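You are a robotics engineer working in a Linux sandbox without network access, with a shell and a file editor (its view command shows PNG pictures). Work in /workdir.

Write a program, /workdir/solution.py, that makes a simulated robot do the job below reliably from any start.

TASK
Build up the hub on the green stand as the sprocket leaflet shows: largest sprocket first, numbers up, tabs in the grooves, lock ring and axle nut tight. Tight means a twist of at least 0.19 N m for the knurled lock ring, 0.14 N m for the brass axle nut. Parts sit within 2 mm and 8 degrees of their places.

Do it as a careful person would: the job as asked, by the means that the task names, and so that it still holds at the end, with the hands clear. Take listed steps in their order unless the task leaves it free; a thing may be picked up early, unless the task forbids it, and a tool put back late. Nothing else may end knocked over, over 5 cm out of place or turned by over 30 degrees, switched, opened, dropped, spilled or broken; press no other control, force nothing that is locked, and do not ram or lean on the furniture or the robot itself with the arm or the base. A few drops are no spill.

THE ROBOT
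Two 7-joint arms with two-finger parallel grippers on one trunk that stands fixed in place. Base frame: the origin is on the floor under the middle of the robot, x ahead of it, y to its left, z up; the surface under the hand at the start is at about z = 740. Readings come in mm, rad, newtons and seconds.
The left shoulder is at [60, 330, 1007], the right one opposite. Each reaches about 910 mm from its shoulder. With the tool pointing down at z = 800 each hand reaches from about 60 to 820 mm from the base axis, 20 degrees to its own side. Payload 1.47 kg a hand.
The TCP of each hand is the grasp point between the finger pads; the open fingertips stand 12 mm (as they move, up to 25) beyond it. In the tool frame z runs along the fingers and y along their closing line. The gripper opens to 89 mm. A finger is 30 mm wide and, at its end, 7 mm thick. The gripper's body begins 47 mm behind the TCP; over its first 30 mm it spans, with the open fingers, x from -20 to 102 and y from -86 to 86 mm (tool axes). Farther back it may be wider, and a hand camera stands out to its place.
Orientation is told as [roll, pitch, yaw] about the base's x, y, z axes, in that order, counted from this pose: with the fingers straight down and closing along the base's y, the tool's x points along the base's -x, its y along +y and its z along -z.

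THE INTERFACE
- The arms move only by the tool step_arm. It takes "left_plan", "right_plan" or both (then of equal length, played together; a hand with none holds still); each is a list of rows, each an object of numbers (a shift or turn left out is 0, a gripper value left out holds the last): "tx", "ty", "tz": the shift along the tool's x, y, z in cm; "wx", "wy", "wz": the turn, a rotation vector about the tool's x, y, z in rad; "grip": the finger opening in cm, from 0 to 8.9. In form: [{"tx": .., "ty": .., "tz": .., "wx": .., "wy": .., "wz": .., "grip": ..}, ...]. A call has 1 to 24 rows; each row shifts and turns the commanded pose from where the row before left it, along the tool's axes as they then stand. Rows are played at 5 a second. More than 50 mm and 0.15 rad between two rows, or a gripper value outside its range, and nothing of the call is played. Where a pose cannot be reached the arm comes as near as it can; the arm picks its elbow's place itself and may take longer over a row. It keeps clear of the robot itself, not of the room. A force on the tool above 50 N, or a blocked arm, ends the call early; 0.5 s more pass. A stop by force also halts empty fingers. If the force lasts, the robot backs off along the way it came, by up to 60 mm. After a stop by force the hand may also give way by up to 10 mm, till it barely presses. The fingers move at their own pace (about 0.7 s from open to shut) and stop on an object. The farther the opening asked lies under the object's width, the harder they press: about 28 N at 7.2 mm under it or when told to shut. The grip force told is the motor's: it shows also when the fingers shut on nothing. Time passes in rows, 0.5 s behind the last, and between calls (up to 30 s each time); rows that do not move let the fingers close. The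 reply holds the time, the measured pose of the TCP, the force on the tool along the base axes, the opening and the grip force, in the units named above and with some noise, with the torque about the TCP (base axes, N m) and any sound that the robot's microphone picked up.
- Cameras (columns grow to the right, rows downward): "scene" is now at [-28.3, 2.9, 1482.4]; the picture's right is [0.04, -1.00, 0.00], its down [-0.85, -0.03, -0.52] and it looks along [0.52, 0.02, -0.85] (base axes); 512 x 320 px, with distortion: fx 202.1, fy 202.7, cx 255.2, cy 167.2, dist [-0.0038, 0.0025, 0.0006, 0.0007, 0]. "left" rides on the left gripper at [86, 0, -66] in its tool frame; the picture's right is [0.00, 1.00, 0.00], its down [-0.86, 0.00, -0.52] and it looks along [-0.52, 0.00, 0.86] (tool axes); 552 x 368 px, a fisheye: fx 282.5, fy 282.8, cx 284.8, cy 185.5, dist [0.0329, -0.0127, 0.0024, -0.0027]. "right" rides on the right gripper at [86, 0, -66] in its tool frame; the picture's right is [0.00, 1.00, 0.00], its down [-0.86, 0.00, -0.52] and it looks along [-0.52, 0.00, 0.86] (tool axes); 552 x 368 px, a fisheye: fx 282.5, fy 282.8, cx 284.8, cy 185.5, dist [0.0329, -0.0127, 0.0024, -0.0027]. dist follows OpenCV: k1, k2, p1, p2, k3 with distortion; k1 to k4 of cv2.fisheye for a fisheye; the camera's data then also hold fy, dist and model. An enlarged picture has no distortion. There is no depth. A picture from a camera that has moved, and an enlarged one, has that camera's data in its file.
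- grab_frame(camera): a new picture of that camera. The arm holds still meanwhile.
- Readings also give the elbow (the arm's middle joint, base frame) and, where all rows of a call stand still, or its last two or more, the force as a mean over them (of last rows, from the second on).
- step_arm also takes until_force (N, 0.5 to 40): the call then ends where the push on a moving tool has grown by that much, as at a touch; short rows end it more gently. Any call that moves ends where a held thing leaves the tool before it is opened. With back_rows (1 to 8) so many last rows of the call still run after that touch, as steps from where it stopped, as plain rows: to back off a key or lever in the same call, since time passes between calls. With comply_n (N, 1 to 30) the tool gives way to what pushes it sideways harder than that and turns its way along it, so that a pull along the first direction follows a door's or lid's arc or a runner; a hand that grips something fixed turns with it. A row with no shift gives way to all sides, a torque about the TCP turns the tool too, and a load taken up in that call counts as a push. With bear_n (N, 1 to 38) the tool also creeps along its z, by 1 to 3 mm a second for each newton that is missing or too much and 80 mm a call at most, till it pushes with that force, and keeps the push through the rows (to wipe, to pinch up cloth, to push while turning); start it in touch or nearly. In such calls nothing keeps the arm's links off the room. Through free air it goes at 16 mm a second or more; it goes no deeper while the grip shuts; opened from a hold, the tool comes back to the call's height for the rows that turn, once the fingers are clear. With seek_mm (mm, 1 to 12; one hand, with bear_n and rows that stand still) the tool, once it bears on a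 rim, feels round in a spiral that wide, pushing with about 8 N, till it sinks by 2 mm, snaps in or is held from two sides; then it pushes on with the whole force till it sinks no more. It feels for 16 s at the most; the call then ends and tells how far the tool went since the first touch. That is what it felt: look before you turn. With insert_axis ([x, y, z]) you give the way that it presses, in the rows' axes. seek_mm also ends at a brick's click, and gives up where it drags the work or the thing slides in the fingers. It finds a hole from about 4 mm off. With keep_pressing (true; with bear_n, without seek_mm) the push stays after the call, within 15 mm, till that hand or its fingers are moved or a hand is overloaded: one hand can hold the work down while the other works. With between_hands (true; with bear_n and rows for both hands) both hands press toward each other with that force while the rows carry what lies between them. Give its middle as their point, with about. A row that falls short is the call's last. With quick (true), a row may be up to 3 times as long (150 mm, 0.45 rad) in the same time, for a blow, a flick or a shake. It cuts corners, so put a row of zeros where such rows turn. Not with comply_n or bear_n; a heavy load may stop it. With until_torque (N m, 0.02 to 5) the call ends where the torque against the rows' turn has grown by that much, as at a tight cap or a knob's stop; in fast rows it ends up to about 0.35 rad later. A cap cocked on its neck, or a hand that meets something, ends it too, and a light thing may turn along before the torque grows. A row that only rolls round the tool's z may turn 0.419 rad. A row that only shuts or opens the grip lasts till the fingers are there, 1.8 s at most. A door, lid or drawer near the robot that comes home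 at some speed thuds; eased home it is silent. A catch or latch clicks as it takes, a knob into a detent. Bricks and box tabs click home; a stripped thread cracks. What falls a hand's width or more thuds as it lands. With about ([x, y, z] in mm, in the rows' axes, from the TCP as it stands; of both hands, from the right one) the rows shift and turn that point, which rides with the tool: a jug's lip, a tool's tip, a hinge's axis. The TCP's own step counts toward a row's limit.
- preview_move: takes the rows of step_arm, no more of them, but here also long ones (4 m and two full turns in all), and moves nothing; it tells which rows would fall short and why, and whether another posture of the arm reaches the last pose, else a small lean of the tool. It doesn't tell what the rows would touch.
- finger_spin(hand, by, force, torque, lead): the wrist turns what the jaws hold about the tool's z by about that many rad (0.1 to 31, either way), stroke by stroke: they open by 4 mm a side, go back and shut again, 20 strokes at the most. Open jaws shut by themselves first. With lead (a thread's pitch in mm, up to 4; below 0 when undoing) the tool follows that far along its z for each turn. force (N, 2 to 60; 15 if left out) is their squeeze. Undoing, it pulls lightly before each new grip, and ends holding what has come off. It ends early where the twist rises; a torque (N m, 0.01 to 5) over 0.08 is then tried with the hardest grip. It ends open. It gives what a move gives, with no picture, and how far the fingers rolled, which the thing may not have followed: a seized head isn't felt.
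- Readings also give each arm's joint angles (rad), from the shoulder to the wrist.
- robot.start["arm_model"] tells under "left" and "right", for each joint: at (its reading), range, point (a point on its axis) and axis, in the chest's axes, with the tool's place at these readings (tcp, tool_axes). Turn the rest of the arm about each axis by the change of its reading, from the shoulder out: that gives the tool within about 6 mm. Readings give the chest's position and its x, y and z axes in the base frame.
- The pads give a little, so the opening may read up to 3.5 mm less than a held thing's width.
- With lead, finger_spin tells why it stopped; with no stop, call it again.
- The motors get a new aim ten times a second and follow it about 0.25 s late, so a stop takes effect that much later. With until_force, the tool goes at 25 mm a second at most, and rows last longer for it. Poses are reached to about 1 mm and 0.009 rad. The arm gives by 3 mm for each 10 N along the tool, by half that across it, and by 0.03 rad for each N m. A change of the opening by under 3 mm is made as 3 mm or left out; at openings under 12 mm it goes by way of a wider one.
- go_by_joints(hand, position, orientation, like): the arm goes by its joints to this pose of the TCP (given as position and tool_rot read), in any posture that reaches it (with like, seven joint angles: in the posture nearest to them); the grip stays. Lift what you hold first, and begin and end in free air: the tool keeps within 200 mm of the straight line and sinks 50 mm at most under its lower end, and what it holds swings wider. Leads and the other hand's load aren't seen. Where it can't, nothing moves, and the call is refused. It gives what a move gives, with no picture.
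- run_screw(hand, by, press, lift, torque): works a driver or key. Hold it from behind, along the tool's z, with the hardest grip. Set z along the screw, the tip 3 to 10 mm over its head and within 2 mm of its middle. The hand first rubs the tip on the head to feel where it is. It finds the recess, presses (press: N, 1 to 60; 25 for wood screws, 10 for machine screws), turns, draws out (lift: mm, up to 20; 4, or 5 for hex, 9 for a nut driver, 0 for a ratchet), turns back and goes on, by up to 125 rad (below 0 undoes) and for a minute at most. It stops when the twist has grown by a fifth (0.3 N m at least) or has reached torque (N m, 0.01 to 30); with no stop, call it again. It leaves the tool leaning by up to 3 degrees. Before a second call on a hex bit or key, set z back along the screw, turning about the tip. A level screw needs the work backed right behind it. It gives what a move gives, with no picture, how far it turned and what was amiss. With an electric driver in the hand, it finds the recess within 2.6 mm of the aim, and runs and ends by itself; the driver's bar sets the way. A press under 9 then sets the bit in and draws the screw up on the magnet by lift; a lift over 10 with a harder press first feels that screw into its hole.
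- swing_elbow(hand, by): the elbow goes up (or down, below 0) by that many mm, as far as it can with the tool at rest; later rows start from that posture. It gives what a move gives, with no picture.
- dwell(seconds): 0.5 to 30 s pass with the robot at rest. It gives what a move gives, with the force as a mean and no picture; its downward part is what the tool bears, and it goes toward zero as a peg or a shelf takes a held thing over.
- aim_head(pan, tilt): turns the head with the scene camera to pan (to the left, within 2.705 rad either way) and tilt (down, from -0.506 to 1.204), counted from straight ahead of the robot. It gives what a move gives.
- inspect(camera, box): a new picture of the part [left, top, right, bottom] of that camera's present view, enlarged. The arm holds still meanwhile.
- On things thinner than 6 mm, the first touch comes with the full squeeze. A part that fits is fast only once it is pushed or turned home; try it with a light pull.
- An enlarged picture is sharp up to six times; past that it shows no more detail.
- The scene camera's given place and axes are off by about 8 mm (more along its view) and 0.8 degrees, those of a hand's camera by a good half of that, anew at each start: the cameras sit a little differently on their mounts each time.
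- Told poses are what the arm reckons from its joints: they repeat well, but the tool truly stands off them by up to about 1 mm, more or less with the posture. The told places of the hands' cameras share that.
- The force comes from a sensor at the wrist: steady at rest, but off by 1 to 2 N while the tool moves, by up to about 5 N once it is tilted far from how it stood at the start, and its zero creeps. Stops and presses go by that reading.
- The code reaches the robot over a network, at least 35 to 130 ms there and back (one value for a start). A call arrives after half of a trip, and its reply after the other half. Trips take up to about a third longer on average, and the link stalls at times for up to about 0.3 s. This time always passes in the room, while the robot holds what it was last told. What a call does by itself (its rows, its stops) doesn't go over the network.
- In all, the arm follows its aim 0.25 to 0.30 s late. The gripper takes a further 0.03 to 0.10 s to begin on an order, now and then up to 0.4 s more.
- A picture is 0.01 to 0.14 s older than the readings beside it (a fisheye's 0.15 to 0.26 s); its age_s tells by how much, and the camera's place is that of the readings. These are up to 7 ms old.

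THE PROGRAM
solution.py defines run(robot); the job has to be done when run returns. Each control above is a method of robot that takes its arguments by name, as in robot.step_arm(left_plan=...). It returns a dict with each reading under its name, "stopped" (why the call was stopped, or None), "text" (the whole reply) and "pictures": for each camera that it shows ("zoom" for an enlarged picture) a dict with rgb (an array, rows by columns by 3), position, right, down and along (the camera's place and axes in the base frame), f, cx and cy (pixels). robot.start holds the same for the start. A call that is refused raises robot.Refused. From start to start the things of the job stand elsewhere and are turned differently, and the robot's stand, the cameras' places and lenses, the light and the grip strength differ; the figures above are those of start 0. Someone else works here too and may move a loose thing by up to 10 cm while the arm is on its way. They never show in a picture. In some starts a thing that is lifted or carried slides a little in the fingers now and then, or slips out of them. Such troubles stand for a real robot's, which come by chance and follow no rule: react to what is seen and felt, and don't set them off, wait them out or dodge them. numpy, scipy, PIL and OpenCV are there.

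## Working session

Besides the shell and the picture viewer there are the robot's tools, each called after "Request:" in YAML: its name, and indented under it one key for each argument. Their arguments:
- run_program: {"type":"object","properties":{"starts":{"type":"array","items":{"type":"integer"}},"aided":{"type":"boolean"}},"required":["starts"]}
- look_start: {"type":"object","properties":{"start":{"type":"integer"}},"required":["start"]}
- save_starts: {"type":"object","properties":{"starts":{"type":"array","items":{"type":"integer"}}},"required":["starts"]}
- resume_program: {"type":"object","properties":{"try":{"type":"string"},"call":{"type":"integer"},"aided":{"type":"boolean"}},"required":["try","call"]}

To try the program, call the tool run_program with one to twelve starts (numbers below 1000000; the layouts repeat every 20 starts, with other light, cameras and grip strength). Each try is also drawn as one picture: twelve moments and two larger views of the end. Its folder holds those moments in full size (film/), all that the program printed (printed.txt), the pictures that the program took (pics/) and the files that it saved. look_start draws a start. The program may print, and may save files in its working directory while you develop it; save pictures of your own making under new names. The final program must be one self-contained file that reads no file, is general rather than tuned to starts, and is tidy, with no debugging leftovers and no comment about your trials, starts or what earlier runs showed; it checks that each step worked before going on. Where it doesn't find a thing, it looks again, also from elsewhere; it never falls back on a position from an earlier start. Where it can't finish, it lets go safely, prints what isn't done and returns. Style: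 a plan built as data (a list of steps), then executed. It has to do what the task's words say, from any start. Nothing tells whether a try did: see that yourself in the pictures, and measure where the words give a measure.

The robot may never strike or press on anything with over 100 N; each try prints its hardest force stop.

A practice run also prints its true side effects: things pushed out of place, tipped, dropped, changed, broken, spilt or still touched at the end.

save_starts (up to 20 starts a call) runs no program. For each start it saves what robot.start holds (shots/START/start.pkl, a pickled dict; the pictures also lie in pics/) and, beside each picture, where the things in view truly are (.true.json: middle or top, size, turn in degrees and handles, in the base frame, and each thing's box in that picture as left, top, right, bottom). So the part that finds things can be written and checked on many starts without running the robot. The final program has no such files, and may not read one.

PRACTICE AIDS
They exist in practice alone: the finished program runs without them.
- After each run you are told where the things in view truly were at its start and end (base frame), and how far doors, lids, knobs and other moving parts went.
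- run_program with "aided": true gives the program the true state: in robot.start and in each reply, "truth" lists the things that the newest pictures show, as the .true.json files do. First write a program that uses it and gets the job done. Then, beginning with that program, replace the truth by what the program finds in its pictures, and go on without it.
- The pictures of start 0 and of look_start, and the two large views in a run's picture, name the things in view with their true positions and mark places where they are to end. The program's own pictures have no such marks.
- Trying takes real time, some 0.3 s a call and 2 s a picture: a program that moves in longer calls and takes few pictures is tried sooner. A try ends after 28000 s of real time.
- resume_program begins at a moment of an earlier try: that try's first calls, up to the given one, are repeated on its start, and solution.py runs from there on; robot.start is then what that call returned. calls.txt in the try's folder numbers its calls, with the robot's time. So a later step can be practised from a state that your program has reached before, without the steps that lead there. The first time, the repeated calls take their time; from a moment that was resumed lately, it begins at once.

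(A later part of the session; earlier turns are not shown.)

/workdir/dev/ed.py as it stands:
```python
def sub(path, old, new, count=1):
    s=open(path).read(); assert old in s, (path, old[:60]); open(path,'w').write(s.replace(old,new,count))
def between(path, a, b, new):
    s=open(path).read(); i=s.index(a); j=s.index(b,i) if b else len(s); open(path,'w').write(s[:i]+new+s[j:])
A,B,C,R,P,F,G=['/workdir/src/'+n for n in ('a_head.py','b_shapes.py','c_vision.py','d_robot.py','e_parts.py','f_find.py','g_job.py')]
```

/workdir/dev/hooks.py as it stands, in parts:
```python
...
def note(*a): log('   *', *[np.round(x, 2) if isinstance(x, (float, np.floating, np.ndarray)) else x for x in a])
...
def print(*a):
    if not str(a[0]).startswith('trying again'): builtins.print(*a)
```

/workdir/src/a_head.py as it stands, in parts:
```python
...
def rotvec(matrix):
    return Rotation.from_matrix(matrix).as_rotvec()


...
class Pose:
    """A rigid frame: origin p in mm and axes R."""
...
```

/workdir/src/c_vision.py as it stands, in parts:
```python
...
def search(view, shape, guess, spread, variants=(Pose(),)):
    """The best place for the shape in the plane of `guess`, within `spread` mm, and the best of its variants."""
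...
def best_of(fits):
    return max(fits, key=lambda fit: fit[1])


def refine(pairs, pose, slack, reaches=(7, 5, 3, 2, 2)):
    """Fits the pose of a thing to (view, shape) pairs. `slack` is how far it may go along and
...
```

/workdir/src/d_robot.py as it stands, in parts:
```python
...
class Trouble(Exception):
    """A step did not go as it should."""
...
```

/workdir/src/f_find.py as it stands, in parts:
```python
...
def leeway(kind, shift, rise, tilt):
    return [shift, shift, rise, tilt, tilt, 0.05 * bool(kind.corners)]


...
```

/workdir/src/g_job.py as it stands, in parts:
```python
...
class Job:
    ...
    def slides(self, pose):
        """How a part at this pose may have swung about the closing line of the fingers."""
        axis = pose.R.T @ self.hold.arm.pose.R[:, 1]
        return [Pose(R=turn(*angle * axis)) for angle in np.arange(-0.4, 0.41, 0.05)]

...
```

```bash
cd /workdir; sed -n 331,620p src/g_job.py
```

```text
    def best_grasp(self, grasps, pose, built, stay):
        """Of the grasps in reach, the one that leaves the most room and is the most natural."""
        options = []
        for grasp in grasps:
            tool = pose * grasp.tool
            swept, sight = self.swept(tool, grasp), np.linspace(tool(CAMERA_MOUNT.p), pose.p + 25 * UP, 15)
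            if self.hub_clearance(swept, built) < 1 or self.clutter_clearance(swept) < -8:
                continue
            room = min(self.room(np.vstack([swept, sight]), pose.p, built), 12)
            ground = min(self.ground_clearance(tool(hand_points(grasp.opening))), 2)
            failures = sum(math.dist(tool.p, old.p) < 20 and angle_between(tool, old) < 0.3 for old in self.tried)
            for arm in self.arms:
                cost = 2 * abs(arm.side * arm.heading(tool) - natural_heading(tool)) + 0.03 * max(0.0, -arm.side * pose.p[1])
                cost += grasp.handicap + 3 * failures + stay * (arm is not self.working)
                options.append((room + 6 * ground - cost, arm, grasp, room))
        for _, arm, grasp, room in sorted(options, key=lambda option: -option[0]):
            way = [self.way_in(pose * grasp.tool, grasp, distance) for distance in (150, 0)]
            if all(map(arm.reaches, way)) and (arm.posture_for(way[1])[0][3] < 3.05 or arm.follows(*way)):
                return arm, grasp, room
        return None

    # ---- picking

    @staticmethod
    def second_look(sighting, near):
        """The part's pose from both looks, which together tell its height."""
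        kind, pose, far = sighting.kind, sighting.pose, sighting.view
        pairs, tilt = [(far, sighting.shape), (near, sighting.shape)], 0.1 if pose.tilt > 0.06 else 0.01
        pose, _ = best_of(refine(pairs, along_sight(far, pose, rise), leeway(kind, 3, 2, tilt)) for rise in range(-9, 10, 3))
        pose, support = refine(pairs[1:], pose, leeway(kind, 1, 0.01, 0.002))
        note("again", pose.p, pose.yaw, pose.tilt, _, support)
        if support < 0.35:
            raise Trouble(f"the {kind.name} is no longer where it was")
        return pose if pose.tilt > 0.06 else level(pose.p, pose.yaw)

    def take(self, sighting):
        """Picks up a part that has been seen from close by, or else drags it clear of the hub."""
        choice = self.choose_grasp(sighting.kind, sighting.pose, self.done, stay=10)
        if not choice:
            raise Trouble(f"the {sighting.kind.name} is out of reach")
        arm, grasp, _ = choice
        self.remember(sighting.kind, sighting.pose)
        self.tried.append(sighting.pose * grasp.tool)
        self.travel(arm, self.way_in(self.tried[-1], grasp, HOVER), opening=grasp.opening)
        (self.drag if grasp.drags else self.pick)(arm, grasp, sighting)

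    def freest_way(self, arm, grasp, sighting):
        """The shift along the board that takes a hooked part clear of the hub and meets the least."""
        place, radius = sighting.pose.p, sighting.kind.radius
        moving = np.vstack([arm.aim(hand_points(grasp.opening)) + 4 * UP, arc(radius, spacing=6)[0] + place])
        shifts = [np.array(polar(length, angle)) for length in (30, 50, 70, 95) for angle in spins(16)]
        shifts = [s for s in shifts if self.off_axis(place + s) > max(120, radius + 75) and arm.reaches(arm.aim + s)]
        return max(shifts, default=np.zeros(3), key=lambda shift: -0.05 * np.linalg.norm(shift) + sum(
            min(self.room(moving + share * shift, place, self.done), 8) for share in (0.33, 0.67, 1)))

    def drag(self, arm, grasp, sighting):
        """Pulls a part from under the stack to where a hand can come down on it."""
        kind, tool = sighting.kind, sighting.pose * grasp.tool
        note("hook", arm.name, arm.heading(tool), tool.R[2, 2], (sighting.pose.p - self.hub.p))
        try:
            arm.move(self.way_in(tool, grasp, 10), until_force=6)
            if not arm.feel(tool, 2.5, step=1):
                arm.feel(tool + -16 * UP, 2.5, step=1)
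            arm.move(arm.aim + 0.5 * UP)
            if grasp.width:
                arm.grip(8)
            start = arm.aim.p
            arm.feel(arm.aim + self.freest_way(arm, grasp, sighting), 5, step=3)
            arm.feel(arm.aim + -16 * UP, 2.5, step=1)
            note("dragged", start - tool.p, arm.aim.p - start, arm.opening)
        finally:
            arm.grip(grasp.opening)
            end = arm.aim.p
            arm.feel(self.way_in(arm.aim, grasp, HOVER), 12, step=5)
        self.forget(sighting)
        self.remember(kind, (sighting.pose + (end - start)).at_height(self.hub.p[2] + BOARD + kind.height))

    def pick(self, arm, grasp, sighting):
        kind, pose = sighting.kind, sighting.pose
        note("grasp", arm.name, arm.heading(pose * grasp.tool), grasp.tool.inv.p, self.room(self.swept(pose * grasp.tool, grasp), pose.p, self.done), 'REVERSED' * sighting.reversed)
        arm.move(self.way_in(pose * grasp.tool, grasp, CLOSE), until_force=8)
        pose = self.second_look(sighting, arm.look(pose.p, kind.radius + 9))
        arm.move(self.way_in(pose * grasp.tool, grasp, 14), until_force=8)
        self.close_on(arm, kind, grasp, pose)
        self.hold = Hold(arm, kind, grasp, arm.pose.inv * pose, pose, sighting.reversed)
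        if self.on_peg(kind, pose):
            self.obstacles.append((*pose.p[:2], min(kind.radius, 24), 0, pose.p[2]))
        if self.feel(arm.aim + 10 * UP, 12):
            raise Trouble(f"the {kind.name} does not come free")
        arm.move(self.way_in(arm.aim, grasp, HOVER - 10))
        self.forget(sighting)

    def close_on(self, arm, kind, grasp, pose):
        arm.feel(pose * grasp.tool, 3)
        short = (pose.inv * arm.pose).p[2] - grasp.tool.p[2]
        if short > 4:
            tips = arm.pose([[-8, side * (arm.opening / 2 + 4), fingertip(arm.opening)] for side in (-1, 1)])
            self.obstacles += [(x, y, 10, z - 10, z + 5) for x, y, z in tips]
            raise Trouble(f"the fingers do not get down to the {kind.name}")
        width = arm.grip(grasp.width - 8)
        note("closed", short, width - grasp.width, arm.reading("wrist_force"))
        if not -3.5 < width - grasp.width < 2:
            raise Trouble(f"the fingers did not close on the {kind.name} as they should")

    def gripping(self):
        return abs(self.hold.arm.opening - self.hold.grasp.width) < 4

    def feel(self, goal, force, step=2.0):
        """A guarded move with a part in the fingers."""
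        touched = self.hold.arm.feel(goal, force, step)
        if not self.gripping():
            raise Trouble(f"the {self.hold.kind.name} slipped out")
        return touched

    def let_go(self):
        arm, grasp = self.hold.arm, self.hold.grasp
        self.hold = None
        arm.grip(grasp.opening)
        arm.move(arm.aim + 45 * UP, step=20)

    # ---- turning over

    @staticmethod
    def way_out(arm, tool):
        """From the meeting of the hands: straight back, then with the fingers turned down."""
        back = tool + [0, arm.side * 150, 0]
        axis = np.cross(tool.R[:, 2], -UP)
        return [back, Pose(back.p, turn(*axis / np.linalg.norm(axis) * math.acos(-tool.R[2, 2])) @ tool.R)]

    def meeting(self, taker):
        """The tool's pose that stands the held part on edge between the arms, and the other hand's
        grasp from behind it, with its fingers across those of the first."""
        hold, giver, options = self.hold, self.hold.arm, []
        behind = Pose([0, 0, -hold.kind.height], turn(x=math.pi))
        gaps = [cdist(hand_points(hold.grasp.width), (hold.part * behind * grasp.tool)(hand_points(grasp.opening))).min()
                for grasp in hold.kind.grasps]
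        for spin in spins(36):
            part = Pose([500, 0, self.hub.p[2] + 200], turn(x=-giver.side * math.pi / 2) @ turn(z=spin))
            for grasp in [grasp for grasp, gap in zip(hold.kind.grasps, gaps) if gap > 0.8 * max(gaps)]:
                tools = {giver: part * hold.part.inv, taker: part * behind * grasp.tool}
                if all(abs(tool.R[2, 1]) < 0.98 for tool in tools.values()):
                    cost = sum(3 * tool.R[2, 2] - tool.R[2, 0] for tool in tools.values())
                    options.append((cost, tools, grasp, part * behind))
        for _, tools, grasp, part in sorted(options, key=lambda option: option[0]):
            if all(arm.reaches(goal) for arm, tool in tools.items() for goal in [tool] + self.way_out(arm, tool)):
                return tools[giver], grasp, part
        raise Trouble(f"the hands cannot meet to turn the {hold.kind.name} over")

    def take_over(self, taker, grasp, pose):
        """Closes the other hand on the held part, which it expects at this pose, and gives its hold."""
        kind, out = self.hold.kind, pose.R[:, 2]
        taker.move(*self.way_out(taker, pose * grasp.tool)[::-1], pose * grasp.tool + 100 * out, opening=89)
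        view = taker.look(pose.p, kind.radius + 20)
        seen = Sighting(kind, *best_of(fit_part(view, kind, pose, 8, tilt) for tilt in (0, 0.15)), view)
        seen = seen if shows_number(view, kind, seen.pose) else upside_down(seen)
        grasp = min(kind.grasps, key=lambda other: angle_between(seen.pose * other.tool, taker.aim))
        taker.move(seen.pose * grasp.tool + CLOSE * out, opening=grasp.opening)
        pairs = [(view, seen.shape), (taker.look(pose.p, kind.radius + 9), seen.shape)]
        pose, support = refine(pairs, seen.pose, leeway(kind, 2, 2, 0.02))
        note("behind", (seen.pose.inv * pose).p, seen.score, support, seen.reversed)
        if support < 0.4:
            raise Trouble(f"the {kind.name} is not seen in the other hand")
        taker.move(pose * grasp.tool + 14 * out)
        self.close_on(taker, kind, grasp, pose)
        return Hold(taker, kind, grasp, taker.pose.inv * pose, self.hold.origin, seen.reversed)

    def turn_over(self):
        """Passes the part to the other hand, which takes it from its other side."""
        giver, taker = sorted(self.arms, key=lambda arm: arm is not self.hold.arm)
        tool, grasp, pose = self.meeting(taker)
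        back, down = self.way_out(giver, tool)
        self.travel(giver, down)
        giver.move(back, tool, step=30)
        idle, opening = taker, grasp.opening
        try:
            opening, self.hold = self.hold.grasp.opening, self.take_over(taker, grasp, pose)
            self.working, idle = taker, giver
        finally:
            idle.grip(opening)
            idle.move(*self.way_out(idle, idle.aim), idle.parking, step=20)
            self.working.move(*self.way_out(self.working, self.working.aim), step=30)

    # ---- setting aside

    def free_spots(self):
        """The tool's poses that have the held part, as it is turned now, on free pieces of the board."""
        hold, arm, things = self.hold, self.hold.arm, self.loose_things()
        lying = arm.aim * hold.part
        foot = lying([0, 0, -hold.kind.height]) - hold.kind.radius * math.sin(lying.tilt) * UP
        spots = [self.bench([x, y, BOARD]) for x in np.arange(BOARD_LOW[0] + 35, BOARD_HIGH[0] - 60, 15)
                 for y in range(-300, 301, 15) if 180 < math.hypot(x, y) < 300]
        spots.sort(key=lambda spot: 0.02 * np.linalg.norm(spot - foot) - min(clearance(spot[None], things), hold.kind.radius + 25))
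        for spot in spots:
            tool = arm.aim + (spot - foot)
            if clearance(spot[None], things) > hold.kind.radius and arm.reaches(tool):
                if self.room(self.swept(tool, hold.grasp), [0, 0], self.done) > 6:
                    yield tool

    def put_down(self, tools):
        """Sets the held part down with the first of these poses of the tool that the arm gets to."""
        hold, arm = self.hold, self.hold.arm
        for tool in tools:
            with suppress(OutOfReach):
                self.travel(arm, tool + (hold.kind.radius + 10) * UP)
                self.feel(tool + -2 * UP, 3, step=1.5)
                self.remember(hold.kind, arm.pose * hold.part)
                return self.let_go()
        raise Trouble(f"there is no free place for the {hold.kind.name}")

    def put_back(self):
        """Sets the held part down where it was taken from, or else on a free place."""
        self.put_down(chain([self.hold.origin * self.hold.part.inv], self.free_spots()))

    def clear_sleeve(self):
        """Moves the sleeve away if the sprockets would overhang it, and tells whether it is clear."""
        if not self.hold:
            sighting = self.find(SLEEVE)
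            choice = self.choose_grasp(SLEEVE, sighting.pose, len(self.plan))
            if choice and choice[2] >= 12 and not choice[1].slanted:
                self.remember(SLEEVE, sighting.pose)
                return True
            self.take(sighting)
        if not self.hold:
            return False
        self.put_down(self.free_spots())
        return True

    # ---- fitting

    def over_hub(self, height, shift=(0, 0), twist=0.0):
        """The tool's pose that has the held part on the hub's axis, its underside at this height."""
        hold = self.hold
        return self.hubs[hold.arm] * level([*shift, height + hold.kind.height], hold.yaw + twist) * hold.part.inv

    def underside(self):
        """Where the middle of the held part's underside is, in the hub's frame."""
        hold = self.hold
        return (self.hubs[hold.arm].inv * hold.arm.pose * hold.part)([0, 0, -hold.kind.height])

    def choose_turn(self):
        """Turns the part as little as its tabs and the arm's reach allow."""
        hold, arm = self.hold, self.hold.arm
        if hold.kind is SLEEVE and hold.part.inv(CAMERA_MOUNT.p)[2] < -SLEEVE.height / 2:
            hold.part = hold.part * Pose([0, 0, -SLEEVE.height], turn(x=math.pi))
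        yaws = [(self.hub.inv * hold.origin).yaw]
        if hold.kind.keyed:
            yaws = [yaws[0] - wrap(yaws[0], 2 * math.pi / 3)]
        hold.yaw = 0.0
        natural = arm.side * natural_heading(self.over_hub(0)) - arm.heading(self.over_hub(0))
        others = sorted(spins(3 if hold.kind.keyed else hold.kind.corners or 24), key=lambda yaw: abs(wrap(yaw - natural)))
        for hold.yaw in others if hold.kind is SLEEVE else yaws + others:
            if all(map(arm.reaches, (self.over_hub(SHOULDER / 2), self.over_hub(AXLE_TOP + 40), self.viewpoint()))):
                return
        raise Trouble(f"the hub is out of reach with the {hold.kind.name}")

    def viewpoint(self):
        """The tool's pose from which its camera sees the hub past the held part, or through its bore."""
        tool = self.over_hub(AXLE_TOP + 10)
        away = (self.hub.p - tool(CAMERA_MOUNT.p)) * [1, 1, 0]
        distance = np.linalg.norm(away)
        return tool + away / distance * (self.hold.kind.radius + 4) if distance > 40 else tool

    def look_at_held(self):
        """Looks how the part lies in the fingers."""
        hold, arm, kind = self.hold, self.hold.arm, self.hold.kind
        expected = arm.pose * hold.part
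        view = arm.look(expected.p, kind.radius + 10)
        shape = unhidden(kind.shape, HUB_COLUMNS, self.hubs[arm].inv * expected)
        pose, support = refine([(view, shape)], expected, leeway(kind, 2, 0.05 if kind is SLEEVE else 1, 0.03))
        if support < 0.55:
            pose, support = best_of([(pose, support)] + [
                refine([(view, shape)], search(view, shape, expected * Pose([0, 0, rise]), 10, self.slides(expected)), leeway(kind, 3, 3, 0.1))
                for rise in (0, -3, -6, 3)])
        change = arm.pose.inv * pose
        note("held", change.p - hold.part.p, rotvec(change.R @ hold.part.R.T) * 57.3, support)
        if support < 0.35:
            raise Trouble(f"the {kind.name} is not seen in the fingers")
        hold.part = arm.pose.inv * pose

    def slides(self, pose):
        """How a part at this pose may have swung about the closing line of the fingers."""
        axis = pose.R.T @ self.hold.arm.pose.R[:, 1]
        return [Pose(R=turn(*angle * axis)) for angle in np.arange(-0.4, 0.41, 0.05)]

    def look_at_hub(self):
        """Finds the hub's axis from the very place from which the held part was seen."""
        arm, kind = self.hold.arm, self.hold.kind
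        hub, (x, y, z) = self.hubs[arm], self.underside()
        cover = (kind.bore - 0.5, kind.radius + 1, z, z + kind.height)
        shape = unhidden(unhidden(hub_top_shape, HUB_COLUMNS + self.stack(self.done)), [cover], Pose([-x, -y, 0]))
```

```bash
cd /workdir; sed -n 621,860p src/g_job.py
```

```text
        view = arm.look(hub([0, 0, 18]), 28)
        starts = hub, search(view, shape, hub, 8)
        pose, support = best_of(refine([(view, shape)], start, [1, 1, 0, 0, 0, 0], (4, 3, 2, 2)) for start in starts)
        note("hub", pose.p - self.bench.p, support)
        if support < 0.55:
            whole, clear = find_hub(arm.look(hub.p, 130), self.assembly_shape(), hub, 110, [0])
            note("whole hub", whole.p - hub.p, whole.yaw - hub.yaw, clear)
            if clear < 0.4:
                raise Trouble("the hub is not seen clearly")
            if math.dist(whole.p, hub.p) > 4:
                self.hub, self.hubs = whole, {each: whole * hub.inv * old for each, old in self.hubs.items()}
                raise Trouble("the hub is not where it was")
        if support > 0.55 or math.dist(pose.p, hub.p) < 1.5:
            self.hub = self.hubs[arm] = pose

    def line_up(self, step):
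        """Brings the held part over the mouth of its shaft."""
        arm = self.hold.arm
        self.choose_turn()
        self.travel(arm, self.viewpoint())
        self.look_at_held()
        self.look_at_hub()
        lowest = AXLE_TOP + 8 if step.mouth == AXLE_TOP else THREAD_TOP + 4
        arm.move(self.viewpoint(), self.over_hub(AXLE_TOP + 10), self.over_hub(lowest), step=12)

    def feel_axle(self):
        """Sets the held part's face on the axle: the height felt tells how far off it is along the line of sight."""
        hold, arm = self.hold, self.hold.arm
        aside = 5.5 * np.cross((self.hubs[arm].R.T @ arm.aim.R)[:, 1], UP)[:2]
        arm.move(self.over_hub(AXLE_TOP + 6, aside))
        if not self.feel(self.over_hub(AXLE_TOP - 7, aside), GENTLE, CREEP):
            raise Trouble("the axle is not felt where it should be")
        error, part = self.underside()[2] - AXLE_TOP, arm.pose * hold.part
        note("axle", self.underside())
        ray = part.p - arm.pose(arm.mount.p)
        hold.part = arm.pose.inv * (part + ray * (np.clip(error, -0.6, 0.2) - error) / ray[2])
        arm.move(arm.aim + 2.5 * UP, self.over_hub(AXLE_TOP + 2.5))

    def feel_rim(self, step):
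        """The height of the grooved body's rim, felt with the sprocket's tabs beside the grooves."""
        self.hold.arm.move(self.over_hub(THREAD_TOP + 4, twist=0.15))
        self.feel(self.over_hub(step.mouth - 3, twist=0.15), GENTLE, CREEP)
        height = self.underside()[2]
        note("rim", self.underside())
        if abs(height - step.mouth) > 2:
            raise Trouble("the hub's rim is not felt where it should be")
        self.hold.arm.move(self.over_hub(height + 1.5, twist=0.15), self.over_hub(height + 1.5))
        return height

    def enter(self, step):
        """Brings the held part onto its shaft, pecking round the mouth till it goes on."""
        self.line_up(step)
        arm, catch = self.hold.arm, min(3, (step.mouth - step.seat) / 2)
        rim = self.feel_rim(step) if catch < 2 else step.mouth
        if step.mouth == AXLE_TOP:
            self.feel_axle()
        shift, twist, pecks = (0, 0), 0.0, []
        while len(pecks) < 30:
            self.feel(self.over_hub(max(step.seat - 1.5, rim - 5), shift, twist), GENTLE, CREEP)
            *place, height = self.underside()
            note("peck", np.array(shift), twist, self.underside())
            if height < rim - catch:
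                self.hold.yaw += twist
                return
            pecks.append([*place, min(height, rim + 0.5)])
            if len(pecks) % 5 == 3:
                self.look_at_held()
            shift, hover = likeliest_axis(np.array(pecks)), max(height + 0.8, rim + 1.5)
            twist = 0.012 * (len(pecks) % 3 - 1) if len(pecks) > 7 and step.kind.keyed else 0.0
            arm.move(arm.aim + (hover - height) * UP, self.over_hub(hover, shift, twist))
        raise Trouble(f"the {step.kind.name} does not go onto the hub")

    def lowest(self, step):
        """How low the held part gets before it is home, or the hand stands on the stack or the axle."""
        x, y, z = (self.hubs[self.hold.arm].inv * self.hold.arm.pose)(hand_points(self.hold.grasp.width)).T
        floor = np.select([np.hypot(x, y) < 7, np.hypot(x, y) < GUARD.radius + 3], [AXLE_TOP, step.seat], BOARD)
        return max(step.seat, self.underside()[2] - (z - floor).min())

    def slide_on(self, step):
        """Lowers the part till it or the hand comes to rest, easing it where it rubs."""
        self.enter(step)
        lowest = self.lowest(step)
        for _ in range(5):
            if self.underside()[2] < lowest + 1.5:
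                break
            self.feel(self.over_hub(lowest - 0.5, self.underside()[:2]), 2.5, step=1.2)
            note("down", self.underside(), step.seat, lowest)
        if self.underside()[2] > max(lowest + 4, step.mouth - 6 if step.kind is SLEEVE else lowest):
            raise Trouble(f"the {step.kind.name} jams on the hub")
        self.let_go()

    def screw_on(self, step):
        """Runs the part down its thread till it is tight; takes it off again if that comes too soon or never."""
        self.enter(step)
        self.feel(self.over_hub(step.seat - 1, self.underside()[:2]), 3, step=1)
        note("thread", self.underside(), step.seat)
        arm, turns = self.hold.arm, self.underside()[2] - step.seat
        made, stopped = arm.spin(turns + 4, torque=step.torque)
        if "torque asked" not in (stopped or "") or made < turns - 2:
            arm.spin(-made - 1.5)
            arm.grip(self.hold.grasp.width - 8)
            raise Trouble(f"the {step.kind.name} does not run home on its thread")
        self.tightened = step
        self.let_go()

    # ---- checking

    def seen_on_hub(self, step):
        """A sighting of the part wherever it has stayed on its shaft, or None."""
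        arm, kind = self.working, step.kind
        hub, span = self.hubs[arm], step.mouth - step.seat
        view = arm.look(hub([0, 0, step.top + span / 2]), kind.radius + 8 + span / 3)

        def fit(rise, tilt):
            place = Pose([0, 0, step.top + rise])
            shape = unhidden(kind.shape, HUB_COLUMNS, place)
            pose, support = fit_part(view, kind, hub * place, 2, tilt, shape)
            return refine([(view, shape)], pose, leeway(kind, 1, 1, 0.1), (3, 2, 2)) if support > 0.45 else (pose, support)

        pose, support = fit(0, 0)
        if support < 0.6:
            pose, support = best_of([(pose, support)] + [fit(rise, tilt) for rise in np.arange(2, span + 13, 4) for tilt in (0, 0.2)])
        note("seat", kind.name, (hub.inv * pose).p - [0, 0, step.top], pose.tilt * 57.3, (hub.inv * pose).yaw * 57.3, support)
        return Sighting(kind, pose, support, view) if support > 0.53 else None

    def is_home(self, step, sighting):
        place = self.hubs[self.working].inv * sighting.pose
        askew = step.kind.keyed and abs(wrap(place.yaw, 2 * math.pi / 3)) > 0.08
        loose = step.torque and self.tightened is not step
        return -3 < place.p[2] - step.top < 1.4 and place.tilt < 0.07 and not askew and not loose

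    def check(self, step):
        """Whether the part is home, as seen from where the hand is or else from its usual side.
        A part that sits badly on the hub is noted, so that it is picked up again."""
        arm, sighting = self.working, None
        for elsewhere in (False, True):
            if elsewhere:
                self.travel(arm, Pose(self.hub.p + 75 * UP, tool_axes(arm.side * math.pi / 2)), opening=89)
            sighting = self.seen_on_hub(step) or sighting
            if sighting:
                self.forget(sighting)
                if self.is_home(step, sighting):
                    self.places.append(level([0, 0, step.top], (self.hub.inv * sighting.pose).yaw))
                    return True
        if sighting:
            self.remember(step.kind, sighting.pose, sighting.view)
        return False

    # ---- the plan

    def back_off(self):
        """Gets the hand clear after a trouble, with the part if it still has it and that comes along."""
        arm = self.working
        clear = arm.aim.at_height(max(arm.aim.p[2] + 5, self.safe_height(arm.aim)))
        if self.hold and self.gripping() and not arm.feel(clear, 12, step=5):
            return
        self.hold = None
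        arm.grip(min(89, arm.opening + 8))
        arm.feel(clear, 12, step=5)

    def attempt(self, action, *arguments):
        """What the action returns, or None if it runs into a trouble that another try may get round."""
        try:
            return action(*arguments)
        except Missing:
            raise
        except Trouble as trouble:
            note("TROUBLE", trouble)
            print(f"trying again: {trouble}")
            self.back_off()
            return None

    def put_on(self, step):
        """Takes the part, anew if this hold on it has failed twice, and puts it on the hub."""
        if self.hold and self.hold.tries > 1:
            self.put_down(self.free_spots())
        if not self.hold:
            self.take(self.find(step.kind))
        if self.hold:
            self.hold.tries += 1
            if self.hold.reversed:
                self.turn_over()
            if self.hold.reversed:
                raise Trouble(f"the number of the {step.kind.name} is not seen")
            (self.screw_on if step.torque else self.slide_on)(step)

    def trace(self, kind, place):
        """Looks for a part that has left the hand at this place, unless it is known where it is."""
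        if all(sighting.score < CERTAIN for sighting in self.sighted(kind)):
            self.look_round(kind, [place])

    def review(self, step):
        """Whether the part that has left the hand is home. If it is not on the hub, it is looked for."""
        place = self.working.pose.p
        if self.off_axis(place) < 90 and self.check(step):
            return True
        self.trace(step.kind, place)
        return False

    def fit(self, step):
        """Carries out one step of the plan and checks it, trying again where it goes wrong."""
        self.tried.clear()
        for arm in self.arms:
            arm.missed.clear()
        for _ in range(ATTEMPTS):
            self.attempt(self.put_on, step)
            if not self.hold and self.attempt(self.review, step):
                return
        raise Trouble(f"the {step.kind.name} did not get home")

    def make_room(self):
        with suppress(Missing):
            for _ in range(ATTEMPTS):
                if self.attempt(self.clear_sleeve):
                    return
                if not self.hold:
                    self.attempt(self.trace, SLEEVE, self.working.pose.p)

    def carry_out(self):
        try:
            self.prepare()
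            self.make_room()
            for step in self.plan:
                note("=====", self.done, step.kind.name)
                self.fit(step)
                self.done += 1
                self.sort_sightings()
        except Trouble as trouble:
            note("GIVING UP", trouble)
            print(f"giving up: {trouble}")
            print("not fitted:", ", ".join(step.kind.name for step in self.plan[self.done:]))
        if self.hold:
            self.attempt(self.put_back)
        if self.hub:
            self.attempt(self.park)


def run(robot):
    Job(robot, build_plan()).carry_out()
```

```bash
cd /workdir; cp -r src bak/src8; python3 - <<'EOF'
exec(open('/workdir/dev/ed.py').read())
between(G, '''        if support < 0.55:
            pose, support = best_of([(pose, support)] + [
                refine([(view, shape)], search(view, shape, expected * Pose([0, 0, rise]), 10''', '''        if support < 0.35:
            raise Trouble(f"the {kind.name} is not seen in the fingers")''', '''        if support < 0.8:
            swings = self.swings(expected)
            starts = [search(view, shape, expected * Pose([0, 0, rise]), 10, swings) for rise in (0, -3, -6, 3)]
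            slid = best_of(refine([(view, shape)], start, leeway(kind, 3, 3, 0.1)) for start in starts)
            if slid[1] > support + (0.12 if support > 0.55 else 0):
                pose, support = slid
        note("held", (arm.pose.inv * pose).p - hold.part.p, rotvec((arm.pose.inv * pose).R @ hold.part.R.T) * 57.3, support)
''')
sub(G, 'def slides(self, pose):', 'def swings(self, pose):')
EOF
grep -n "def look_at_held" -A 28 src/g_job.py; cat dev/ed.py; cat src/* | grep -v "^ *note(" | awk 'length>120' | wc -l; python3 -c "import pyflakes" ; python3 -c "import pycodestyle"; python3 -c "import black"; ls shots | head -30; python3 - <<'EOF'
import json,glob,collections
c=collections.Counter()
for s in sorted(glob.glob('/workdir/shots/*')):
    names=set()
    for f in glob.glob(s+'/**/*.true.json',recursive=True):
        d=json.load(open(f))
        things=d if isinstance(d,list) else d.get('things',d)
        for t in things:
            names.add(t['name'] if isinstance(t,dict) else t)
    print(s.split('/')[-1], sorted(names))
EOF
```

```text
593:    def look_at_held(self):
594-        """Looks how the part lies in the fingers."""
595-        hold, arm, kind = self.hold, self.hold.arm, self.hold.kind
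596-        expected = arm.pose * hold.part
597-        view = arm.look(expected.p, kind.radius + 10)
598-        shape = unhidden(kind.shape, HUB_COLUMNS, self.hubs[arm].inv * expected)
599-        pose, support = refine([(view, shape)], expected, leeway(kind, 2, 0.05 if kind is SLEEVE else 1, 0.03))
600-        if support < 0.8:
601-            swings = self.swings(expected)
602-            starts = [search(view, shape, expected * Pose([0, 0, rise]), 10, swings) for rise in (0, -3, -6, 3)]
603-            slid = best_of(refine([(view, shape)], start, leeway(kind, 3, 3, 0.1)) for start in starts)
604-            if slid[1] > support + (0.12 if support > 0.55 else 0):
605-                pose, support = slid
606-        note("held", (arm.pose.inv * pose).p - hold.part.p, rotvec((arm.pose.inv * pose).R @ hold.part.R.T) * 57.3, support)
607-        if support < 0.35:
608-            raise Trouble(f"the {kind.name} is not seen in the fingers")
609-        hold.part = arm.pose.inv * pose
610-
611-    def swings(self, pose):
612-        """How a part at this pose may have swung about the closing line of the fingers."""
613-        axis = pose.R.T @ self.hold.arm.pose.R[:, 1]
614-        return [Pose(R=turn(*angle * axis)) for angle in np.arange(-0.4, 0.41, 0.05)]
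615-
616-    def look_at_hub(self):
617-        """Finds the hub's axis from the very place from which the held part was seen."""
618-        arm, kind = self.hold.arm, self.hold.kind
619-        hub, (x, y, z) = self.hubs[arm], self.underside()
620-        cover = (kind.bore - 0.5, kind.radius + 1, z, z + kind.height)
621-        shape = unhidden(unhidden(hub_top_shape, HUB_COLUMNS + self.stack(self.done)), [cover], Pose([-x, -y, 0]))
def sub(path, old, new, count=1):
    s=open(path).read(); assert old in s, (path, old[:60]); open(path,'w').write(s.replace(old,new,count))
def between(path, a, b, new):
    s=open(path).read(); i=s.index(a); j=s.index(b,i) if b else len(s); open(path,'w').write(s[:i]+new+s[j:])
A,B,C,R,P,F,G=['/workdir/src/'+n for n in ('a_head.py','b_shapes.py','c_vision.py','d_robot.py','e_parts.py','f_find.py','g_job.py')]
29
0
1
10
11
12
13
14
15
16
17
18
19
2
3
4
5
6
7
8
9
0 ['fifteen-tooth sprocket', 'nineteen-tooth sprocket', 'seventeen-tooth sprocket', 'spacer ring', 'spoke guard', 'thirteen-tooth sprocket', 'twelve-tooth sprocket', 'twenty-eight-tooth sprocket', 'twenty-four-tooth sprocket', 'twenty-one-tooth sprocket']
1 ['fifteen-tooth sprocket', 'nineteen-tooth sprocket', 'seventeen-tooth sprocket', 'spacer ring', 'spoke guard', 'thirteen-tooth sprocket', 'twelve-tooth sprocket', 'twenty-eight-tooth sprocket', 'twenty-four-tooth sprocket', 'twenty-one-tooth sprocket']
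10 ['fifteen-tooth sprocket', 'nineteen-tooth sprocket', 'seventeen-tooth sprocket', 'spacer ring', 'spoke guard', 'thirteen-tooth sprocket', 'twelve-tooth sprocket', 'twenty-eight-tooth sprocket', 'twenty-four-tooth sprocket', 'twenty-one-tooth sprocket']
11 ['fifteen-tooth sprocket', 'nineteen-tooth sprocket', 'seventeen-tooth sprocket', 'spacer ring', 'spoke guard', 'thirteen-tooth sprocket', 'twelve-tooth sprocket', 'twenty-eight-tooth sprocket', 'twenty-four-tooth sprocket', 'twenty-one-tooth sprocket']
12 ['fifteen-tooth sprocket', 'nineteen-tooth sprocket', 'seventeen-tooth sprocket', 'spacer ring', 'spoke guard', 'thirteen-tooth sprocket', 'twelve-tooth sprocket', 'twenty-eight-tooth sprocket', 'twenty-four-tooth sprocket', 'twenty-one-tooth sprocket']
13 ['fifteen-tooth sprocket', 'nineteen-tooth sprocket', 'seventeen-tooth sprocket', 'spacer ring', 'spoke guard', 'thirteen-tooth sprocket', 'twelve-tooth sprocket', 'twenty-eight-tooth sprocket', 'twenty-four-tooth sprocket', 'twenty-one-tooth sprocket']
14 ['fifteen-tooth sprocket', 'nineteen-tooth sprocket', 'seventeen-tooth sprocket', 'spacer ring', 'spoke guard', 'thirteen-tooth sprocket', 'twelve-tooth sprocket', 'twenty-eight-tooth sprocket', 'twenty-four-tooth sprocket', 'twenty-one-tooth sprocket']
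15 ['fifteen-tooth sprocket', 'nineteen-tooth sprocket', 'seventeen-tooth sprocket', 'spacer ring', 'spoke guard', 'thirteen-tooth sprocket', 'twelve-tooth sprocket', 'twenty-eight-tooth sprocket', 'twenty-four-tooth sprocket', 'twenty-one-tooth sprocket']
16 ['fifteen-tooth sprocket', 'nineteen-tooth sprocket', 'seventeen-tooth sprocket', 'spacer ring', 'spoke guard', 'thirteen-tooth sprocket', 'twelve-tooth sprocket', 'twenty-eight-tooth sprocket', 'twenty-four-tooth sprocket', 'twenty-one-tooth sprocket']
17 ['fifteen-tooth sprocket', 'nineteen-tooth sprocket', 'seventeen-tooth sprocket', 'spacer ring', 'spoke guard', 'thirteen-tooth sprocket', 'twelve-tooth sprocket', 'twenty-eight-tooth sprocket', 'twenty-four-tooth sprocket', 'twenty-one-tooth sprocket']
18 ['fifteen-tooth sprocket', 'nineteen-tooth sprocket', 'seventeen-tooth sprocket', 'spacer ring', 'spoke guard', 'thirteen-tooth sprocket', 'twelve-tooth sprocket', 'twenty-eight-tooth sprocket', 'twenty-four-tooth sprocket', 'twenty-one-tooth sprocket']
19 ['fifteen-tooth sprocket', 'nineteen-tooth sprocket', 'seventeen-tooth sprocket', 'spacer ring', 'spoke guard', 'thirteen-tooth sprocket', 'twelve-tooth sprocket', 'twenty-eight-tooth sprocket', 'twenty-four-tooth sprocket', 'twenty-one-tooth sprocket']
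2 ['fifteen-tooth sprocket', 'nineteen-tooth sprocket', 'seventeen-tooth sprocket', 'spacer ring', 'spoke guard', 'thirteen-tooth sprocket', 'twelve-tooth sprocket', 'twenty-eight-tooth sprocket', 'twenty-four-tooth sprocket', 'twenty-one-tooth sprocket']
3 ['fifteen-tooth sprocket', 'nineteen-tooth sprocket', 'seventeen-tooth sprocket', 'spacer ring', 'spoke guard', 'thirteen-tooth sprocket', 'twelve-tooth sprocket', 'twenty-eight-tooth sprocket', 'twenty-four-tooth sprocket', 'twenty-one-tooth sprocket']
4 ['fifteen-tooth sprocket', 'nineteen-tooth sprocket', 'seventeen-tooth sprocket', 'spacer ring', 'spoke guard', 'thirteen-tooth sprocket', 'twelve-tooth sprocket', 'twenty-eight-tooth sprocket', 'twenty-four-tooth sprocket', 'twenty-one-tooth sprocket']
5 ['fifteen-tooth sprocket', 'nineteen-tooth sprocket', 'seventeen-tooth sprocket', 'spacer ring', 'spoke guard', 'thirteen-tooth sprocket', 'twelve-tooth sprocket', 'twenty-eight-tooth sprocket', 'twenty-four-tooth sprocket', 'twenty-one-tooth sprocket']
6 ['fifteen-tooth sprocket', 'nineteen-tooth sprocket', 'seventeen-tooth sprocket', 'spacer ring', 'spoke guard', 'thirteen-tooth sprocket', 'twelve-tooth sprocket', 'twenty-eight-tooth sprocket', 'twenty-four-tooth sprocket', 'twenty-one-tooth sprocket']
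7 ['fifteen-tooth sprocket', 'nineteen-tooth sprocket', 'seventeen-tooth sprocket', 'spacer ring', 'spoke guard', 'thirteen-tooth sprocket', 'twelve-tooth sprocket', 'twenty-eight-tooth sprocket', 'twenty-four-tooth sprocket', 'twenty-one-tooth sprocket']
8 ['fifteen-tooth sprocket', 'nineteen-tooth sprocket', 'seventeen-tooth sprocket', 'spacer ring', 'spoke guard', 'thirteen-tooth sprocket', 'twelve-tooth sprocket', 'twenty-eight-tooth sprocket', 'twenty-four-tooth sprocket', 'twenty-one-tooth sprocket']
9 ['fifteen-tooth sprocket', 'nineteen-tooth sprocket', 'seventeen-tooth sprocket', 'spacer ring', 'spoke guard', 'thirteen-tooth sprocket', 'twelve-tooth sprocket', 'twenty-eight-tooth sprocket', 'twenty-four-tooth sprocket', 'twenty-one-tooth sprocket']Traceback (most recent call last):
  File "<string>", line 1, in <module>
    import pyflakes
ModuleNotFoundError: No module named 'pyflakes'
Traceback (most recent call last):
  File "<string>", line 1, in <module>
    import pycodestyle
ModuleNotFoundError: No module named 'pycodestyle'
Traceback (most recent call last):
  File "<string>", line 1, in <module>
    import black
ModuleNotFoundError: No module named 'black'
```

```bash
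cd /workdir; for f in src/*; do grep -n -v "^ *note(" $f | awk -v f=$f '{l=$0; sub(/^[0-9]+:/,"",l); if (length(l)>120) print f":"$0}'; done; ls; ls tries 2>/dev/null | tail -5
```

```text
src/b_shapes.py:54:    return joined(*[path([polar(radius, a, low), polar(radius, a, high)]) for a in (towards - spread, towards + spread)])
src/b_shapes.py:145:HUB_COLUMNS = [(0, 4.9, THREAD_TOP, AXLE_TOP - 1.1), (0, 13.6, 0, THREAD_TOP), (0, 17.14, -37.9, 0), (0, 20.56, -43.04, -37.9)]
src/d_robot.py:69:        return Pose(self.reading("position"), Rotation.from_euler("xyz", self.reading("tool_rot")).as_matrix() @ TOOL_DOWN)
src/d_robot.py:91:                row = aim.inv * Pose(start.p + share * (goal.p - start.p), turn(z=share * spin) @ start.R @ turn(*share * lean))
src/d_robot.py:163:        angles = np.array([bearing + 0.3, 0, -0.3, 1.9, 0, 1.2, wrap(bearing + self.side * self.heading(goal) - math.pi)])
src/d_robot.py:184:        return miss < 1 and 0.6 < angles[3] < high[3] - 0.015 and all(((low + 0.25 < angles) & (angles < high - 0.25))[4:])
src/e_parts.py:94:    grasps = window_grasps(47.0, 0) if teeth > 21 else rim_grasps(radius, 12 if teeth >= 19 else 18, 5.5 if teeth > 12 else 4.2)
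src/e_parts.py:108:              + [corner_grasp(yaw, pitch, 18, 10, 4, slanted=True, handicap=3.5 + 8 * pitch) for pitch in (0.25, 0.45) for yaw in spins(24)],
src/e_parts.py:109:              face=(5.8, 8.2), tint=lambda redder, yellower: ramp(yellower, 0.02, -0.12), tilts=(0.3, 0.55, 0.8, math.pi / 2))
src/e_parts.py:110:NUT = Kind("axle nut", nut_shape(), 9.7, 5, 9, 17, [upright_grasp(yaw, 16.8, 6) for yaw in spins(6, math.pi / 2)], corners=6,
src/e_parts.py:143:    return np.stack(np.meshgrid(*[np.linspace(a, b, 2 + int(abs(b - a) / 9)) for a, b in (xs, ys, zs)]), -1).reshape(-1, 3)
src/e_parts.py:151:    finger = np.vstack([block((-15, 15), (y, y + 7), (tip - 40, tip)), block((-10, 10), (y + 7, y + 14), (tip - 42, tip - 10)),
src/e_parts.py:152:                        link + [7, 0, 0], link - [7, 0, 0], block((-7, 7), (knuckle[1],) * 2, (knuckle[2] - 20, knuckle[2]))])
src/f_find.py:27:    for contour in cv2.findContours(cv2.morphologyEx(mask, cv2.MORPH_CLOSE, np.ones((5, 5))), cv2.RETR_EXTERNAL, cv2.CHAIN_APPROX_NONE)[0]:
src/f_find.py:68:    turns = yawed(spins(count * (2 if kind is GUARD else 1), period=2 * math.pi / kind.corners) if kind.corners else [0.0])
src/f_find.py:86:            shapes += [(stance.yaw, posed(kind.shape, stance)) for tilt in kind.tilts for stance in stances(kind, tilt, 6)]
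src/f_find.py:96:                sightings.append(Sighting(kind, level(chart.pose(column, row).p, chart.plane.yaw + yaws[row, column]), score))
src/f_find.py:137:    return ((metal - grey) / (metal + 10))[middle - rows:middle + rows + 1, middle - columns:middle + columns + 1].mean()
src/g_job.py:143:        corners = [[(x + i * 260, y + j * 350, BOARD) for i in (0, 1) for j in (0, 1)] for x in (-250, -10) for y in (-500, -170, 160)]
src/g_job.py:200:            places = [place for place in places if self.off_axis(place) >= 110] + [self.bench(polar(125, a)) for a in spins(4)]
src/g_job.py:286:        return min(clearance(points, [(x, y, radius, z + low - 12, z + high) for _, radius, low, high in self.bulk(built)]),
src/g_job.py:327:        gap = np.inf if self.on_stack(pose) else self.off_axis(pose.p) - kind.radius - max(tube[1] for tube in self.bulk(built))
src/g_job.py:343:                cost = 2 * abs(arm.side * arm.heading(tool) - natural_heading(tool)) + 0.03 * max(0.0, -arm.side * pose.p[1])
src/g_job.py:359:        pose, _ = best_of(refine(pairs, along_sight(far, pose, rise), leeway(kind, 3, 2, tilt)) for rise in range(-9, 10, 3))
src/g_job.py:465:        gaps = [cdist(hand_points(hold.grasp.width), (hold.part * behind * grasp.tool)(hand_points(grasp.opening))).min()
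src/g_job.py:522:        spots.sort(key=lambda spot: 0.02 * np.linalg.norm(spot - foot) - min(clearance(spot[None], things), hold.kind.radius + 25))
src/g_job.py:580:        others = sorted(spins(3 if hold.kind.keyed else hold.kind.corners or 24), key=lambda yaw: abs(wrap(yaw - natural)))
src/g_job.py:739:            return refine([(view, shape)], pose, leeway(kind, 1, 1, 0.1), (3, 2, 2)) if support > 0.45 else (pose, support)
src/g_job.py:743:            pose, support = best_of([(pose, support)] + [fit(rise, tilt) for rise in np.arange(2, span + 13, 4) for tilt in (0, 0.2)])
__pycache__
bak
dev
pics
runs
shots
solution.py
src
start0
```

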